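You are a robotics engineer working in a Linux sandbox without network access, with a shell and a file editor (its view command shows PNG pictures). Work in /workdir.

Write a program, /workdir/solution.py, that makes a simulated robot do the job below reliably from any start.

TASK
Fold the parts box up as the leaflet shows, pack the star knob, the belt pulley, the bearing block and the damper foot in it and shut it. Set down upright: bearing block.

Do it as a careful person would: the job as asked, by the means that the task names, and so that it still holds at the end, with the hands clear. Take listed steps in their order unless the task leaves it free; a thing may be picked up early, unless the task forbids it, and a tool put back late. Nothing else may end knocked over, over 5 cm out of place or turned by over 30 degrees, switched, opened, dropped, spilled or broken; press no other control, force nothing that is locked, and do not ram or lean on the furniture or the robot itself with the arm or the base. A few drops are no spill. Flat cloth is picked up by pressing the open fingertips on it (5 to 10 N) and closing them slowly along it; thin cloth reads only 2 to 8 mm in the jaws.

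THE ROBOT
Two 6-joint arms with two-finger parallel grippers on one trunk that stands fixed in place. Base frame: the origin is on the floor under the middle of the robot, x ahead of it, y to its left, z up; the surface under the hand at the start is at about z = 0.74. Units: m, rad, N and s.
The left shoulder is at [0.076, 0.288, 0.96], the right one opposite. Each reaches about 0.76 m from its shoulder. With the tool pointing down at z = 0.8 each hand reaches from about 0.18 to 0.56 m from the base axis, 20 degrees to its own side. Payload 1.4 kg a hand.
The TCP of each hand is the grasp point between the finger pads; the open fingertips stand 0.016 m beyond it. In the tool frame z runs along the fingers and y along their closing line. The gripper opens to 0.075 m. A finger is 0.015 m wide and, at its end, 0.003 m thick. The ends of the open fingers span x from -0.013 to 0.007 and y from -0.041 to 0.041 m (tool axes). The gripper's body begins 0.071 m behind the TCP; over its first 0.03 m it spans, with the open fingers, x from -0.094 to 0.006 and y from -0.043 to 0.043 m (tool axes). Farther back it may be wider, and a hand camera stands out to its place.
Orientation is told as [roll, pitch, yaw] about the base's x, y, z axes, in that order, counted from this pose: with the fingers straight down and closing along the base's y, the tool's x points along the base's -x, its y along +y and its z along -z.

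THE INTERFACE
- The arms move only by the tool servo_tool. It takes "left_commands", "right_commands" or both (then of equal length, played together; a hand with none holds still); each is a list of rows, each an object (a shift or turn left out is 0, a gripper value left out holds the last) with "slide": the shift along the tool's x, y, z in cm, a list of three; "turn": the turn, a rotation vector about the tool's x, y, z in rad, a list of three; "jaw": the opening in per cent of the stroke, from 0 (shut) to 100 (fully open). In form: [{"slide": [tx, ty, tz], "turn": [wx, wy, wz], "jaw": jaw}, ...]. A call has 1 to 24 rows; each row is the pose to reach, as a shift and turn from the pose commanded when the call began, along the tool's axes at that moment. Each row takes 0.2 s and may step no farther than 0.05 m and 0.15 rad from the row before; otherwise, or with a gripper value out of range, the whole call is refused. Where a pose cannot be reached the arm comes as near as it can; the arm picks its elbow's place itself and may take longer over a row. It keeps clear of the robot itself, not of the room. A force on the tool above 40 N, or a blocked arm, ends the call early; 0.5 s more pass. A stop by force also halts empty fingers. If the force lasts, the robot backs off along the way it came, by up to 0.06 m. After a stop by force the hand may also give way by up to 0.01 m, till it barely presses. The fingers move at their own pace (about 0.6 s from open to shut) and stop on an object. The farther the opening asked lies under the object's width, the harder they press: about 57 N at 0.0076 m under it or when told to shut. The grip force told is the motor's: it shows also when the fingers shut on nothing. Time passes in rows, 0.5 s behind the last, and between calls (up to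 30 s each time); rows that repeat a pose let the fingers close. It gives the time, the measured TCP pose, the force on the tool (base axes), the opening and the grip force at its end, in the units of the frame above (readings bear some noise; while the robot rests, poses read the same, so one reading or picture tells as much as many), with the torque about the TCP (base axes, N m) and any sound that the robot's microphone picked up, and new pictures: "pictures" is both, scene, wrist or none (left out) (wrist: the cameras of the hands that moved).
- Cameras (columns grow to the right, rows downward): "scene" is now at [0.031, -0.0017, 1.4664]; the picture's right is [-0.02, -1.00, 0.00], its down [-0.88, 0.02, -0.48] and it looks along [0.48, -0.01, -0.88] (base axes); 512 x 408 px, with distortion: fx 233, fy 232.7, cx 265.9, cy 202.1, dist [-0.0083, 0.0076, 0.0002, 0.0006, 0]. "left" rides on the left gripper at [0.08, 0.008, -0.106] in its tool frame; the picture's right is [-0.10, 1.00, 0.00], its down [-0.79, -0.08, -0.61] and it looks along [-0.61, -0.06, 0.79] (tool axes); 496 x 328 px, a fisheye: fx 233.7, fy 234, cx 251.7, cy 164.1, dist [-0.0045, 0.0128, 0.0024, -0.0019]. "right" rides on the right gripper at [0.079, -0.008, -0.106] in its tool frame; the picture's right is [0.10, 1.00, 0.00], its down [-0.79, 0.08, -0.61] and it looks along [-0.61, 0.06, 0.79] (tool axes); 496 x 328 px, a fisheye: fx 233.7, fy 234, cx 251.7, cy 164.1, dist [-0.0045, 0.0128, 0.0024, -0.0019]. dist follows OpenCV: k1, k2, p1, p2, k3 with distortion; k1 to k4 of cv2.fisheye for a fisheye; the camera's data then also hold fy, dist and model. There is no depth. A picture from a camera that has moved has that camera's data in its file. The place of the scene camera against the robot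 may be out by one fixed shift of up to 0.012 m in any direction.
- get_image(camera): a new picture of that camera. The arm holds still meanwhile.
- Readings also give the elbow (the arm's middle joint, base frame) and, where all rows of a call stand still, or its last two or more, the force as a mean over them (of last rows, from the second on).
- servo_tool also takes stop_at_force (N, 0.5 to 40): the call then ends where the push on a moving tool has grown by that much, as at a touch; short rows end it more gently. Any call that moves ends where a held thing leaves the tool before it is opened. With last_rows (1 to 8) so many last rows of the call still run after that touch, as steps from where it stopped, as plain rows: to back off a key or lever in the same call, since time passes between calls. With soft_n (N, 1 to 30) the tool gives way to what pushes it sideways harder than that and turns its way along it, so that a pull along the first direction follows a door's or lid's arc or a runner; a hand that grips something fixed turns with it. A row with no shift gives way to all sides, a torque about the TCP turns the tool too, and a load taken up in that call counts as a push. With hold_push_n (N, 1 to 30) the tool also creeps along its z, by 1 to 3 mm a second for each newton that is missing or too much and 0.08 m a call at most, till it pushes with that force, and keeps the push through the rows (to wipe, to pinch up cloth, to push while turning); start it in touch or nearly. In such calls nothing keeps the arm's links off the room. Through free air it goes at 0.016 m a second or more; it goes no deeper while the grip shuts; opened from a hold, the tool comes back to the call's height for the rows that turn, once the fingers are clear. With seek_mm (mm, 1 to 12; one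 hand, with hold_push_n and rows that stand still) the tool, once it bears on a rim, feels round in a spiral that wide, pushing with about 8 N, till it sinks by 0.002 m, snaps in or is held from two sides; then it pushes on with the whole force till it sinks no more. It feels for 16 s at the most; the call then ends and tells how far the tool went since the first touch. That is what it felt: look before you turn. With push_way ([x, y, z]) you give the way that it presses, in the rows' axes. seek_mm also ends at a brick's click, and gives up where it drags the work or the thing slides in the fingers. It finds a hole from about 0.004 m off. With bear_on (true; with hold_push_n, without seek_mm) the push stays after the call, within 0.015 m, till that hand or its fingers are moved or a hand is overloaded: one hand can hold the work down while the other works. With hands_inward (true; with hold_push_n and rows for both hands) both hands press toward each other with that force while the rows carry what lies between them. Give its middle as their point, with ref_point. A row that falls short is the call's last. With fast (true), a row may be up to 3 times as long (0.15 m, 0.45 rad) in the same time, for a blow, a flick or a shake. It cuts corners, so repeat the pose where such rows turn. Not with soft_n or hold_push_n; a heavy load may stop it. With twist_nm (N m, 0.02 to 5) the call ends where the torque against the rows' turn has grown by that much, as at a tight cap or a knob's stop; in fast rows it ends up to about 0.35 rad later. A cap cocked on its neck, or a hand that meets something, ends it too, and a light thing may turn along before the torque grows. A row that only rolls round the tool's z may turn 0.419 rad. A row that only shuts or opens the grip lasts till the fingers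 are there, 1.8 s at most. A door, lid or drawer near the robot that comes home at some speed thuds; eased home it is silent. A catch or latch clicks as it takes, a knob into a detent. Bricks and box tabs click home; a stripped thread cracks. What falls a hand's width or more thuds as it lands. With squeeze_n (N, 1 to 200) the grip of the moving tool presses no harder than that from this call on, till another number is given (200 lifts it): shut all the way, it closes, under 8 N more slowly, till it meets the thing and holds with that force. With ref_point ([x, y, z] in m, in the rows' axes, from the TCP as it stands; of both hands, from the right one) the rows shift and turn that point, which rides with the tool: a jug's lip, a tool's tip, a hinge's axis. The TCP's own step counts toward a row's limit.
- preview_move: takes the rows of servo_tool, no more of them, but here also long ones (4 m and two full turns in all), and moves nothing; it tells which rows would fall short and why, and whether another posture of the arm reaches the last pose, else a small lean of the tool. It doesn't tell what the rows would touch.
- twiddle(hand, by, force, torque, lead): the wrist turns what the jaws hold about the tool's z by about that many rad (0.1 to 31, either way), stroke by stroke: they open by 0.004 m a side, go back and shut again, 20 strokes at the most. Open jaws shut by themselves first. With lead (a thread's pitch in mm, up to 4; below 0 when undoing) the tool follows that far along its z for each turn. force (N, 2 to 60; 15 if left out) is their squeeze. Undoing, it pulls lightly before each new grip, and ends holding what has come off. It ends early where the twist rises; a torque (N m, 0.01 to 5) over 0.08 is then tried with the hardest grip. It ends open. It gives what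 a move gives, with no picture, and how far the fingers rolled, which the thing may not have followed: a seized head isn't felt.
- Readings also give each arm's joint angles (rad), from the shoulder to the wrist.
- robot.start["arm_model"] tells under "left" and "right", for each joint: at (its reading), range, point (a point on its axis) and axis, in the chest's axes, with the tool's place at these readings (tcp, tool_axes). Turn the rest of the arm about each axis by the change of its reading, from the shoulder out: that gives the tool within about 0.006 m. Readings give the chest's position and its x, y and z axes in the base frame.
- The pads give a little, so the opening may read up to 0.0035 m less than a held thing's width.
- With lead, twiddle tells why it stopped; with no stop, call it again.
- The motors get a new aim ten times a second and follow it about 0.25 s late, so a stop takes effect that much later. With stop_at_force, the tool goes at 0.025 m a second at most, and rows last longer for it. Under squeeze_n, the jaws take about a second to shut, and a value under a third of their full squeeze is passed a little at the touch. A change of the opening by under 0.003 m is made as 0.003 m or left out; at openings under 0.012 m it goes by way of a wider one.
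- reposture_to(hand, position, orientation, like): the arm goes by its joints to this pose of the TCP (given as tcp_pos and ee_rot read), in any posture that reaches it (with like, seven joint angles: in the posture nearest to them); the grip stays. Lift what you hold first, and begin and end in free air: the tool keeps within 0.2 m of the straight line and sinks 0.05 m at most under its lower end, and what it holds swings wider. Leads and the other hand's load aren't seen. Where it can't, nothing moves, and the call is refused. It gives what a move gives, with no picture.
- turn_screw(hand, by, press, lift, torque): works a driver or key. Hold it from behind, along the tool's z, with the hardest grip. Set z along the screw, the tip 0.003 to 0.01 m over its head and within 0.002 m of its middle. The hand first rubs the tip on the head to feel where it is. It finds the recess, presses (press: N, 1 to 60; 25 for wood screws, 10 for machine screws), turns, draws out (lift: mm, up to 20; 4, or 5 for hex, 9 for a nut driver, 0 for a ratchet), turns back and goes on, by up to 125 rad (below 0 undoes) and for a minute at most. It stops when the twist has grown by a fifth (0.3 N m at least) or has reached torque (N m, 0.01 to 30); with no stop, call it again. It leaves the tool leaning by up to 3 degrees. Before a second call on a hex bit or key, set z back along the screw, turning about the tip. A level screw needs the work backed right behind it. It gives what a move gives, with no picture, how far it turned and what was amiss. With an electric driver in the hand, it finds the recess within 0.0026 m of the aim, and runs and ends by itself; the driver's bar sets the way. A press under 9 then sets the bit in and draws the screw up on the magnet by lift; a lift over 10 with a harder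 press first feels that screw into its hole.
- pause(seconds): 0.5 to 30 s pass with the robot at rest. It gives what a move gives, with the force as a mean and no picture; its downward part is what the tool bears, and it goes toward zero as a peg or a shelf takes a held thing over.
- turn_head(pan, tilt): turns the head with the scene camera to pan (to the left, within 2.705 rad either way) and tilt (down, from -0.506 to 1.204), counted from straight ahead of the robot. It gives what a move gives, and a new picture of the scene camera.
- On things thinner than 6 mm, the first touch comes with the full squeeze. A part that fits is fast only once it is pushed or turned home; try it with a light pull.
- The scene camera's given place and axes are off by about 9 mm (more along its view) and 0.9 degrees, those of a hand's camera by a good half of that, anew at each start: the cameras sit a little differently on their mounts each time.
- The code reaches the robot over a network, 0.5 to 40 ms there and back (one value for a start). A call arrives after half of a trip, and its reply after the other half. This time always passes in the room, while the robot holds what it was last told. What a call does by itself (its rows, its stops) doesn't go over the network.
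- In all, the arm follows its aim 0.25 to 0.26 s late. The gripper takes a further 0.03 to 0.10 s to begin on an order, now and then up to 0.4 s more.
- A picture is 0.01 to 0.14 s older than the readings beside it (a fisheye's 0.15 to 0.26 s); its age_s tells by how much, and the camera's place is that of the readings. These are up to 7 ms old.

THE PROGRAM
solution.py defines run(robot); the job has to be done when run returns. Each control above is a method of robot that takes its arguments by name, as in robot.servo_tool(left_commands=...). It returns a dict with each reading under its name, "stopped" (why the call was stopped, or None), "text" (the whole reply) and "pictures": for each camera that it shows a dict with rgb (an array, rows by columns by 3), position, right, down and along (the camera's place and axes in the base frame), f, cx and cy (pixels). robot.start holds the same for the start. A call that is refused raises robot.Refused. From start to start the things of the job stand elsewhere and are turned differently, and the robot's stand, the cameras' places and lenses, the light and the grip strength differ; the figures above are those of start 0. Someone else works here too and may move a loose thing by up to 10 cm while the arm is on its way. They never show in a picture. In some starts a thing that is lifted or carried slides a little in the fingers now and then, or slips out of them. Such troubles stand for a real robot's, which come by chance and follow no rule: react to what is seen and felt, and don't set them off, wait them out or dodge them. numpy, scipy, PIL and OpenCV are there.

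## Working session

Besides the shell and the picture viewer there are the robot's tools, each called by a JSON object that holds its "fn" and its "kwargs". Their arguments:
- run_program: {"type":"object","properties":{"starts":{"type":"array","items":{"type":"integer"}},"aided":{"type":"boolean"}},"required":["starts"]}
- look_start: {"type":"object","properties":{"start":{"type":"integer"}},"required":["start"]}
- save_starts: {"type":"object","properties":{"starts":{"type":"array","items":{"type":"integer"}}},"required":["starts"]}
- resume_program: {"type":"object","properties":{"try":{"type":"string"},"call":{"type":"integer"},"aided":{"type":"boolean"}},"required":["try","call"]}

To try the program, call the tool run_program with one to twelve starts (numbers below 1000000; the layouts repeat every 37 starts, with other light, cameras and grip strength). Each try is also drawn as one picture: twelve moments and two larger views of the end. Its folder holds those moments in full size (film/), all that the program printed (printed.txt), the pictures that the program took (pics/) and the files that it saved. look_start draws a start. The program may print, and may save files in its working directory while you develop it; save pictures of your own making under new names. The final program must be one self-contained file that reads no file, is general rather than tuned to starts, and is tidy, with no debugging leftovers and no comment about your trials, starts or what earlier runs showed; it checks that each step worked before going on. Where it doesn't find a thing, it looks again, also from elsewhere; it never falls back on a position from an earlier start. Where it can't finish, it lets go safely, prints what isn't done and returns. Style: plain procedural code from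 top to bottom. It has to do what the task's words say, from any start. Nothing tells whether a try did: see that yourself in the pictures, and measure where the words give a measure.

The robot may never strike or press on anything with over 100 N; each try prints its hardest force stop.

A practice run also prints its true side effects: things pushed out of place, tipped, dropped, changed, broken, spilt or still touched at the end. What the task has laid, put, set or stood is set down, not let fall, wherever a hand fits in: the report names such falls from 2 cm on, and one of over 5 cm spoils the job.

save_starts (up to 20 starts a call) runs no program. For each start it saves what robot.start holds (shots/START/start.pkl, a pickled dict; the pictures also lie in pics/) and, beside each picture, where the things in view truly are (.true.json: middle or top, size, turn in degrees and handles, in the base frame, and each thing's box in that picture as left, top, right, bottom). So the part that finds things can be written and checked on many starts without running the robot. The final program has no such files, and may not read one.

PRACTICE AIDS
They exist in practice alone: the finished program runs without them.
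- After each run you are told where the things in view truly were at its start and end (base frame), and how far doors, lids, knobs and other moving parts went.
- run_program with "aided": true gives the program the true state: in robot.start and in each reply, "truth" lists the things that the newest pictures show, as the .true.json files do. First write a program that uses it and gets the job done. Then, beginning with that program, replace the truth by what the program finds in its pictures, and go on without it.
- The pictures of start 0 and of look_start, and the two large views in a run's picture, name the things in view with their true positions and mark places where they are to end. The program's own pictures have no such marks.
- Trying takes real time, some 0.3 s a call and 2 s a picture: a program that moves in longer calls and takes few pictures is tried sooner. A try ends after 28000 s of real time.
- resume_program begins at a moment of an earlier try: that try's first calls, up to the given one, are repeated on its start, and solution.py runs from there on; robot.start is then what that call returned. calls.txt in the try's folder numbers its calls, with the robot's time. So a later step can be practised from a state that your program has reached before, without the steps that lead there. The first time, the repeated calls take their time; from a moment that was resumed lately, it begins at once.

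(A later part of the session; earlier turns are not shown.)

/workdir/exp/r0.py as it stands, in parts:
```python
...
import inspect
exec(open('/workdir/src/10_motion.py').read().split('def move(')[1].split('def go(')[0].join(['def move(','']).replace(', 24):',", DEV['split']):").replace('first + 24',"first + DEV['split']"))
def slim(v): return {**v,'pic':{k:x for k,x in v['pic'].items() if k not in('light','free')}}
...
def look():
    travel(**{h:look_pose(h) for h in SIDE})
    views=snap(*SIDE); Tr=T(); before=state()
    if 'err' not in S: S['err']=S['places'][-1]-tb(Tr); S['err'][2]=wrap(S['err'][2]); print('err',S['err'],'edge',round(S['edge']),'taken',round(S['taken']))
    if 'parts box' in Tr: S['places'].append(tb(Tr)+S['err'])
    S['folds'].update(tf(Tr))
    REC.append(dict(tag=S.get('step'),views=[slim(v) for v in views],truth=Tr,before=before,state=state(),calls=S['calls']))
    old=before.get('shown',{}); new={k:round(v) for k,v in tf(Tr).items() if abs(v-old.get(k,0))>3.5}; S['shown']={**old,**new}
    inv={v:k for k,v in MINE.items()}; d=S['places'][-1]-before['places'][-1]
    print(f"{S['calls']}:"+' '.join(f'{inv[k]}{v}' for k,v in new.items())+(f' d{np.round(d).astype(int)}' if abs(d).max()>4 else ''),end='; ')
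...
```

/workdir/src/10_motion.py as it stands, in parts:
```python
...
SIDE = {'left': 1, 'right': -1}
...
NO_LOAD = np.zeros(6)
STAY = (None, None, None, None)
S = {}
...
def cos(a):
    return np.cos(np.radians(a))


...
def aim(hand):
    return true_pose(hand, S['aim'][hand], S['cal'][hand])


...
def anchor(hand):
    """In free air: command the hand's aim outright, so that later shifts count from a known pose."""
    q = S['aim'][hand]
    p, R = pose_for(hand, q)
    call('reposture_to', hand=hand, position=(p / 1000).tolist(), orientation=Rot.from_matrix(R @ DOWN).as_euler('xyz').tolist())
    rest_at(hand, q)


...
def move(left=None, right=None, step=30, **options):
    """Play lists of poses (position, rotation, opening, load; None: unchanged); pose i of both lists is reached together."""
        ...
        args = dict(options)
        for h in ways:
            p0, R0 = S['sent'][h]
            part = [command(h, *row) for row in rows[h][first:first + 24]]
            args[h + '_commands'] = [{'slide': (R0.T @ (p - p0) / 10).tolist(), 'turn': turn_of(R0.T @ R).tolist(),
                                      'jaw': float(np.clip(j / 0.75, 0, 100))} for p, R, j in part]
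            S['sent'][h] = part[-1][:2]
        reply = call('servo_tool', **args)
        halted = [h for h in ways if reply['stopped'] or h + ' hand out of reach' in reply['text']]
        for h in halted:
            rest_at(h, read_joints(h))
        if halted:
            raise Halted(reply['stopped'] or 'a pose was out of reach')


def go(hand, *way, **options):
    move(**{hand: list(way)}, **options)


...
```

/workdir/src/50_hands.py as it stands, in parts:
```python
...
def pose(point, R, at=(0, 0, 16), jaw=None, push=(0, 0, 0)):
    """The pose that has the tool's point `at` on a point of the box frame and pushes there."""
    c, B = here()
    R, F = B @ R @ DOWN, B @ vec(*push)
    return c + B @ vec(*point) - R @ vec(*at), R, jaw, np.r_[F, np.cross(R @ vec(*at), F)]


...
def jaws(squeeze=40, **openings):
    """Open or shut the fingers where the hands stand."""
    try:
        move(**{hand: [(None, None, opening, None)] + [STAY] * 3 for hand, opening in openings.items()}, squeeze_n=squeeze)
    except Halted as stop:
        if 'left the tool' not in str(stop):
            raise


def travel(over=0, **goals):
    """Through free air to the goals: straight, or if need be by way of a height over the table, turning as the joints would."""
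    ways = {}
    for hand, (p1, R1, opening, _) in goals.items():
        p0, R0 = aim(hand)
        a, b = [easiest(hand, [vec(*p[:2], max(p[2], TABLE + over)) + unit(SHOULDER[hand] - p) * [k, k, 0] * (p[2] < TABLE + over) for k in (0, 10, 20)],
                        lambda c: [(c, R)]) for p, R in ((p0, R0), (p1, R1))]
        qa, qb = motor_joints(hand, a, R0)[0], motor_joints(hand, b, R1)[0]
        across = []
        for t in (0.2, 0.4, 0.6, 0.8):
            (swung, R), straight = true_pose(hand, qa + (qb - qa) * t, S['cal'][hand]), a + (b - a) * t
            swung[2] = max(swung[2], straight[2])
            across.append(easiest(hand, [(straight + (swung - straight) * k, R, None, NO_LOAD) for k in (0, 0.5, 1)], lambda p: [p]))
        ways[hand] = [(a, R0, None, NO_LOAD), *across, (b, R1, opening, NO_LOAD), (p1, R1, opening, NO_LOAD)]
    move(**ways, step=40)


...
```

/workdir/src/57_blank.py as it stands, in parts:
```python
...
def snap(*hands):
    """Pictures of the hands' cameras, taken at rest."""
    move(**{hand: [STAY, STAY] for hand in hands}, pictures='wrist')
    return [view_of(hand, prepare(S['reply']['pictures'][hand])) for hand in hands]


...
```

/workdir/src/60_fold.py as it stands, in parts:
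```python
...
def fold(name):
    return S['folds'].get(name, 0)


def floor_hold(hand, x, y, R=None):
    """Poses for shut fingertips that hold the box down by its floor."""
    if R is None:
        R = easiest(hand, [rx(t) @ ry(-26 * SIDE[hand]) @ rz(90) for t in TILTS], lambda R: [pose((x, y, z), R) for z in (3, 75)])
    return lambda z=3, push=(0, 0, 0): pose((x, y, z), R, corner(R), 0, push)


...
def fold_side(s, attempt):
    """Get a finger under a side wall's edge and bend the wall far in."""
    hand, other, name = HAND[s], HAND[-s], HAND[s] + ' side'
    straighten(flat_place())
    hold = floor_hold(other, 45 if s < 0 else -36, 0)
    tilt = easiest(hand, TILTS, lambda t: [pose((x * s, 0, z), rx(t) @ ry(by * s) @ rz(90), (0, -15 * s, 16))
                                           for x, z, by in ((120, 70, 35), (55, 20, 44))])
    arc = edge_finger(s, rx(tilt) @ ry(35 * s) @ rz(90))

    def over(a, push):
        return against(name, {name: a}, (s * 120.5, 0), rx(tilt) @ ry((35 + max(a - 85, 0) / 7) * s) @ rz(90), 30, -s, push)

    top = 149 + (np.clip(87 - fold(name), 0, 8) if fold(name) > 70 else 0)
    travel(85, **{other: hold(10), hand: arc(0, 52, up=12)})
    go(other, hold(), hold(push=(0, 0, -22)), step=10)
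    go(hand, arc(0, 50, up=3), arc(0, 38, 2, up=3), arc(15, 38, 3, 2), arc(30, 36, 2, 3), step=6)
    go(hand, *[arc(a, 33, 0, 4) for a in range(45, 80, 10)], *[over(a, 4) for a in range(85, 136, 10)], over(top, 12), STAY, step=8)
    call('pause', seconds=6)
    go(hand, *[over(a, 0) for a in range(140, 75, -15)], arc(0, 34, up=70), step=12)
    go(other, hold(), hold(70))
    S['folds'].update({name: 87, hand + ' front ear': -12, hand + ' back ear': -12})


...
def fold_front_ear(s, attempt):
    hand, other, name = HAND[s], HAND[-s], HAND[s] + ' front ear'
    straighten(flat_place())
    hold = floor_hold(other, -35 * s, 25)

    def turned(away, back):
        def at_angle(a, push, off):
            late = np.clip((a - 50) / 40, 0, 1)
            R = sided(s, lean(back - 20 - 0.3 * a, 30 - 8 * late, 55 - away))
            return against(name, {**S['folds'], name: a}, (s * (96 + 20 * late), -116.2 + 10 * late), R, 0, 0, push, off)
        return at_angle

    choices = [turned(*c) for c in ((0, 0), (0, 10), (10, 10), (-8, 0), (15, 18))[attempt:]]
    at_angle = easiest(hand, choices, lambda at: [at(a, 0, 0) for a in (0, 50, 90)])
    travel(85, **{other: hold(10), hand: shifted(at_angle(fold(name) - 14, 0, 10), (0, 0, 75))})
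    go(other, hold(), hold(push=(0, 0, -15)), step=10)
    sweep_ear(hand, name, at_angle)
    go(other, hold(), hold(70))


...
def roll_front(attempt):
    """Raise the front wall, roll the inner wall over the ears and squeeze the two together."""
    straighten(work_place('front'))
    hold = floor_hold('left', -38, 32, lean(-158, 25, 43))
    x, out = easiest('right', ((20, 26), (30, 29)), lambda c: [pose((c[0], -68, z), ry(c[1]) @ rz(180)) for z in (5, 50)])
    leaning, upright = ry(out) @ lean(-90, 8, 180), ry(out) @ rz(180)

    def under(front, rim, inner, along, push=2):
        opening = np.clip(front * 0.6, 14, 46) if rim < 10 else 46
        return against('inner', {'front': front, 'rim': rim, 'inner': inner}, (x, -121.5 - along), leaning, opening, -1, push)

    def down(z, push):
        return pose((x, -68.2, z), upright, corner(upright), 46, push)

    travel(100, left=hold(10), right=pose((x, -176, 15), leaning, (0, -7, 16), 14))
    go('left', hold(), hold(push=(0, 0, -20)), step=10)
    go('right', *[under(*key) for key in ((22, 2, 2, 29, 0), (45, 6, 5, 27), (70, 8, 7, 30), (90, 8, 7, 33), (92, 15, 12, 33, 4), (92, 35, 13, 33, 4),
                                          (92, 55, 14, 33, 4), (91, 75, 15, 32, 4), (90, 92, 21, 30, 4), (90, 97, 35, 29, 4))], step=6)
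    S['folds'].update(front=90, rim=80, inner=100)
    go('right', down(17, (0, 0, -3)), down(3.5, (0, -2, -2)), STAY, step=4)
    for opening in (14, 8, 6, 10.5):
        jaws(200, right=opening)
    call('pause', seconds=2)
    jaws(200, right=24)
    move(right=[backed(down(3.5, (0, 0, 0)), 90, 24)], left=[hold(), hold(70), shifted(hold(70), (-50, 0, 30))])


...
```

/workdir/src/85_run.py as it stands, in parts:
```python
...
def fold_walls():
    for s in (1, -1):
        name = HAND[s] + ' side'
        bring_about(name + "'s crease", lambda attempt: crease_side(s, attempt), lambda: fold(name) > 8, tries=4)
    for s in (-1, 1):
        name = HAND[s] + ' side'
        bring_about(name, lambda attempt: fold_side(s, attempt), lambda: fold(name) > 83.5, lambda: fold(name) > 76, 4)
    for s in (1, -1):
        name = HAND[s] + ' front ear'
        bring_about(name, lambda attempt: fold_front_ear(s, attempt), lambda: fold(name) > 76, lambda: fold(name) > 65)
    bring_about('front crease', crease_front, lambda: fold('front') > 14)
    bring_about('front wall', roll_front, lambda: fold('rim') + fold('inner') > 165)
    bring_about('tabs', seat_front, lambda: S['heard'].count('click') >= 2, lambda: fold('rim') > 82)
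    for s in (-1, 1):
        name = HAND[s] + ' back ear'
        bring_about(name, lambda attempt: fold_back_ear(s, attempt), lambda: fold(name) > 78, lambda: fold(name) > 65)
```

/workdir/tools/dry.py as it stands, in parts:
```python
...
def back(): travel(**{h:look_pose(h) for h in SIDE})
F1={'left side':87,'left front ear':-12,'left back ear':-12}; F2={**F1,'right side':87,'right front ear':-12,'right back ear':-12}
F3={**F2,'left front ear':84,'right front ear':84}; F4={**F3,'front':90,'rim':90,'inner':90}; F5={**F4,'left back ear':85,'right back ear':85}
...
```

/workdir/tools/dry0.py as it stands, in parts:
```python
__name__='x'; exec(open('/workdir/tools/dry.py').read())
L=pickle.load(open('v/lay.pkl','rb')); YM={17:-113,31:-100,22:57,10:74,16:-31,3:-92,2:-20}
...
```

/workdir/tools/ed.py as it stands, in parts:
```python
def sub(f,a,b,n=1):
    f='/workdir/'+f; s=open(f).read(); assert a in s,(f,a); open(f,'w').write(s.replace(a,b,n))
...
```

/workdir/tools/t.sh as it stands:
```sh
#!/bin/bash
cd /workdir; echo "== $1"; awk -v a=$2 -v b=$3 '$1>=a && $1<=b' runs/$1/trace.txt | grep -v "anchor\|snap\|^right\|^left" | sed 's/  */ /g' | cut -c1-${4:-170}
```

```bash
cd /workdir
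python - <<'E'
exec(open('/workdir/tools/ed.py').read())
sub('src/10_motion.py',"halted = [h for h in ways if reply['stopped'] or h + ' hand out of reach' in reply['text']]","halted = [h for h in SIDE if reply['stopped'] or h + ' hand out of reach' in reply['text']]")
sub('src/10_motion.py',"""        if halted:
""","""        if halted:
            S['adrift'] = True
""")
sub('src/50_hands.py',"""    try:
        move(**{hand: [(None, None, opening, None)] + [STAY] * 3 for hand, opening in openings.items()}, squeeze_n=squeeze)
    except Halted as stop:
        if 'left the tool' not in str(stop):
            raise
""","""    ways = {hand: [(*aim(hand), openings.get(hand), S['load'][hand])] + [STAY] * 3 for hand in SIDE}
    try:
        move(**{hand: ways[hand] for hand in openings}, squeeze_n=squeeze)
    except Halted as stop:
        if 'left the tool' not in str(stop):
            raise
        move(**{hand: way[:1] for hand, way in ways.items()})
""")
sub('src/50_hands.py',"ways[hand] = [(a, R0, None, NO_LOAD), *across, (b, R1, opening, NO_LOAD), (p1, R1, opening, NO_LOAD)]","ways[hand] = [(a, R0, None, NO_LOAD), (a, R0, opening, NO_LOAD), *across, (b, R1, opening, NO_LOAD), (p1, R1, opening, NO_LOAD)]")
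sub('src/60_fold.py',"top = 149 + (np.clip(87 - fold(name), 0, 8) if fold(name) > 70 else 0)","top = 158 + (np.clip(1.5 * (89 - fold(name)), 0, 10) if fold(name) > 70 else 0)")
sub('src/60_fold.py',"range(85, 136, 10)], over(top, 12)","range(85, 136, 10)], over(147, 10), over(top, 12)")
sub('src/60_fold.py',"range(140, 75, -15)","range(145, 80, -15)")
sub('src/60_fold.py',"{name: 87, hand + ' front ear': -12, hand + ' back ear': -12}","{name: 89, hand + ' front ear': -20, hand + ' back ear': -20}")
sub('src/60_fold.py',"hold = floor_hold(other, -35 * s, 25)","hold = floor_hold(other, -28 * s, 25)")
sub('src/60_fold.py',"""    go('right', *[under(*key) for key in ((22, 2, 2, 29, 0), (45, 6, 5, 27),""","""    go('right', pose((x, -71 - 90 * cos(fold('front')), 12), leaning, (0, -7, 16), 14), step=8)
    go('right', *[under(*key) for key in ((45, 6, 5, 27),""")
sub('src/60_fold.py',"right=pose((x, -176, 15), leaning","right=pose((x, -174, 17), leaning")
sub('src/85_run.py',"lambda: fold(name) > 83.5, lambda: fold(name) > 76, 4)","lambda: fold(name) > 86.5, lambda: fold(name) > 80)")
sub('exp/r0.py',"""    views=snap(*SIDE);""","""    if S.pop('adrift',0): anchor('left'); anchor('right')
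    views=snap(*SIDE);""")
sub('tools/dry.py',"F1={'left side':87,'left front ear':-12,'left back ear':-12}; F2={**F1,'right side':87,'right front ear':-12,'right back ear':-12}","F1={'left side':89,'left front ear':-20,'left back ear':-20}; F2={**F1,'right side':89,'right front ear':-20,'right back ear':-20}")
E
python tools/dry.py ls rs re le roll seat lb rb -p; grep -n "FW50\|bearing" runs/080_start22/printed.txt | head -2
```

```text
ls 22s 
rs 22s rtray@69 -100:6 -45:-1 0:-1 39:-1 60:-1 108:-2 105:-2
re 26s r:right front ear@81 all -150:-14 108:-14 | rtray@80 all -150:-4 108:-19
le 26s l:left front ear@81 all -150:-14 108:-16 | rreach@0 108:-1 | rreach@104 105:1
roll 32s r:rim@181 all -150:-16 108:-16 | r:front@181 -150:-15 -100:-15 -45:-15 0:-15 39:-15 60:-15 | r:right front ear@181 all -150:-7 108:-16 | rplate@173 -150:5 -100:5 -45:5 0:5 60:5 108:5 105:5 | arms@173 -150:6 -100:6 -45:6 | arms@179 0:6 39:6 | arms@183 60:6 | rreach@179 108:3 105:5
seat 11s r:front@196 108:8 105:8
lb 35s r:right side@118 all -150:-13 108:-13 | rplate@0 108:-5 105:-5
rb 36s l:left side@132 all -150:-6 108:-6 | r:right back ear@81 all -150:-3 108:-3 | r:right side@83 all -150:-2 108:-2 | rtray@80 -45:3 0:3 39:3 60:3 108:3 105:3
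```

```bash
cd /workdir; ls; ls src exp tools; wc -l src/*.py
```

```text
__pycache__
exp
old
pics
runs
shots
solution.py
src
start0
tools
v
exp:
e1.py
e2.py
e3.py
e4.py
e5.py
e6.py
f1.py
f2.py
g0.py
g1.py
g2.py
g3.py
g4.py
h1.py
h2.py
k0.py
k1.py
k2.py
k3.py
k4.py
k5.py
k6.py
m1.py
m2.py
m3.py
m4.py
m5.py
n1.py
n2.py
p1.py
r0.py
r1.py
s1.py
s2.py

src:
10_motion.py
20_vision.py
30_calib.py
40_survey.py
50_hands.py
55_look.py
57_blank.py
60_fold.py
80_shut.py
85_run.py
90_dev.py

tools:
al0.py
b.sh
calchk.py
cam.py
cl0.py
cl1.py
d1.py
d10.py
d11.py
d12.py
d2.py
d3.py
d4.py
d5.py
d6.py
d7.py
d8.py
d9.py
design.py
dry.py
dry0.py
ed.py
kin.py
lay2.py
lay3.py
lay4.py
layouts.py
lib.py
maps.py
mont.py
plot.py
s1.py
s2.py
show.py
t.sh
t1.py
t2.py
t3.py
t4.py
t5.py
t6.py
truth.py
  236 src/10_motion.py
  246 src/20_vision.py
   98 src/30_calib.py
  113 src/40_survey.py
  161 src/50_hands.py
   13 src/55_look.py
  164 src/57_blank.py
  303 src/60_fold.py
  103 src/80_shut.py
   52 src/85_run.py
   24 src/90_dev.py
 1513 total
```

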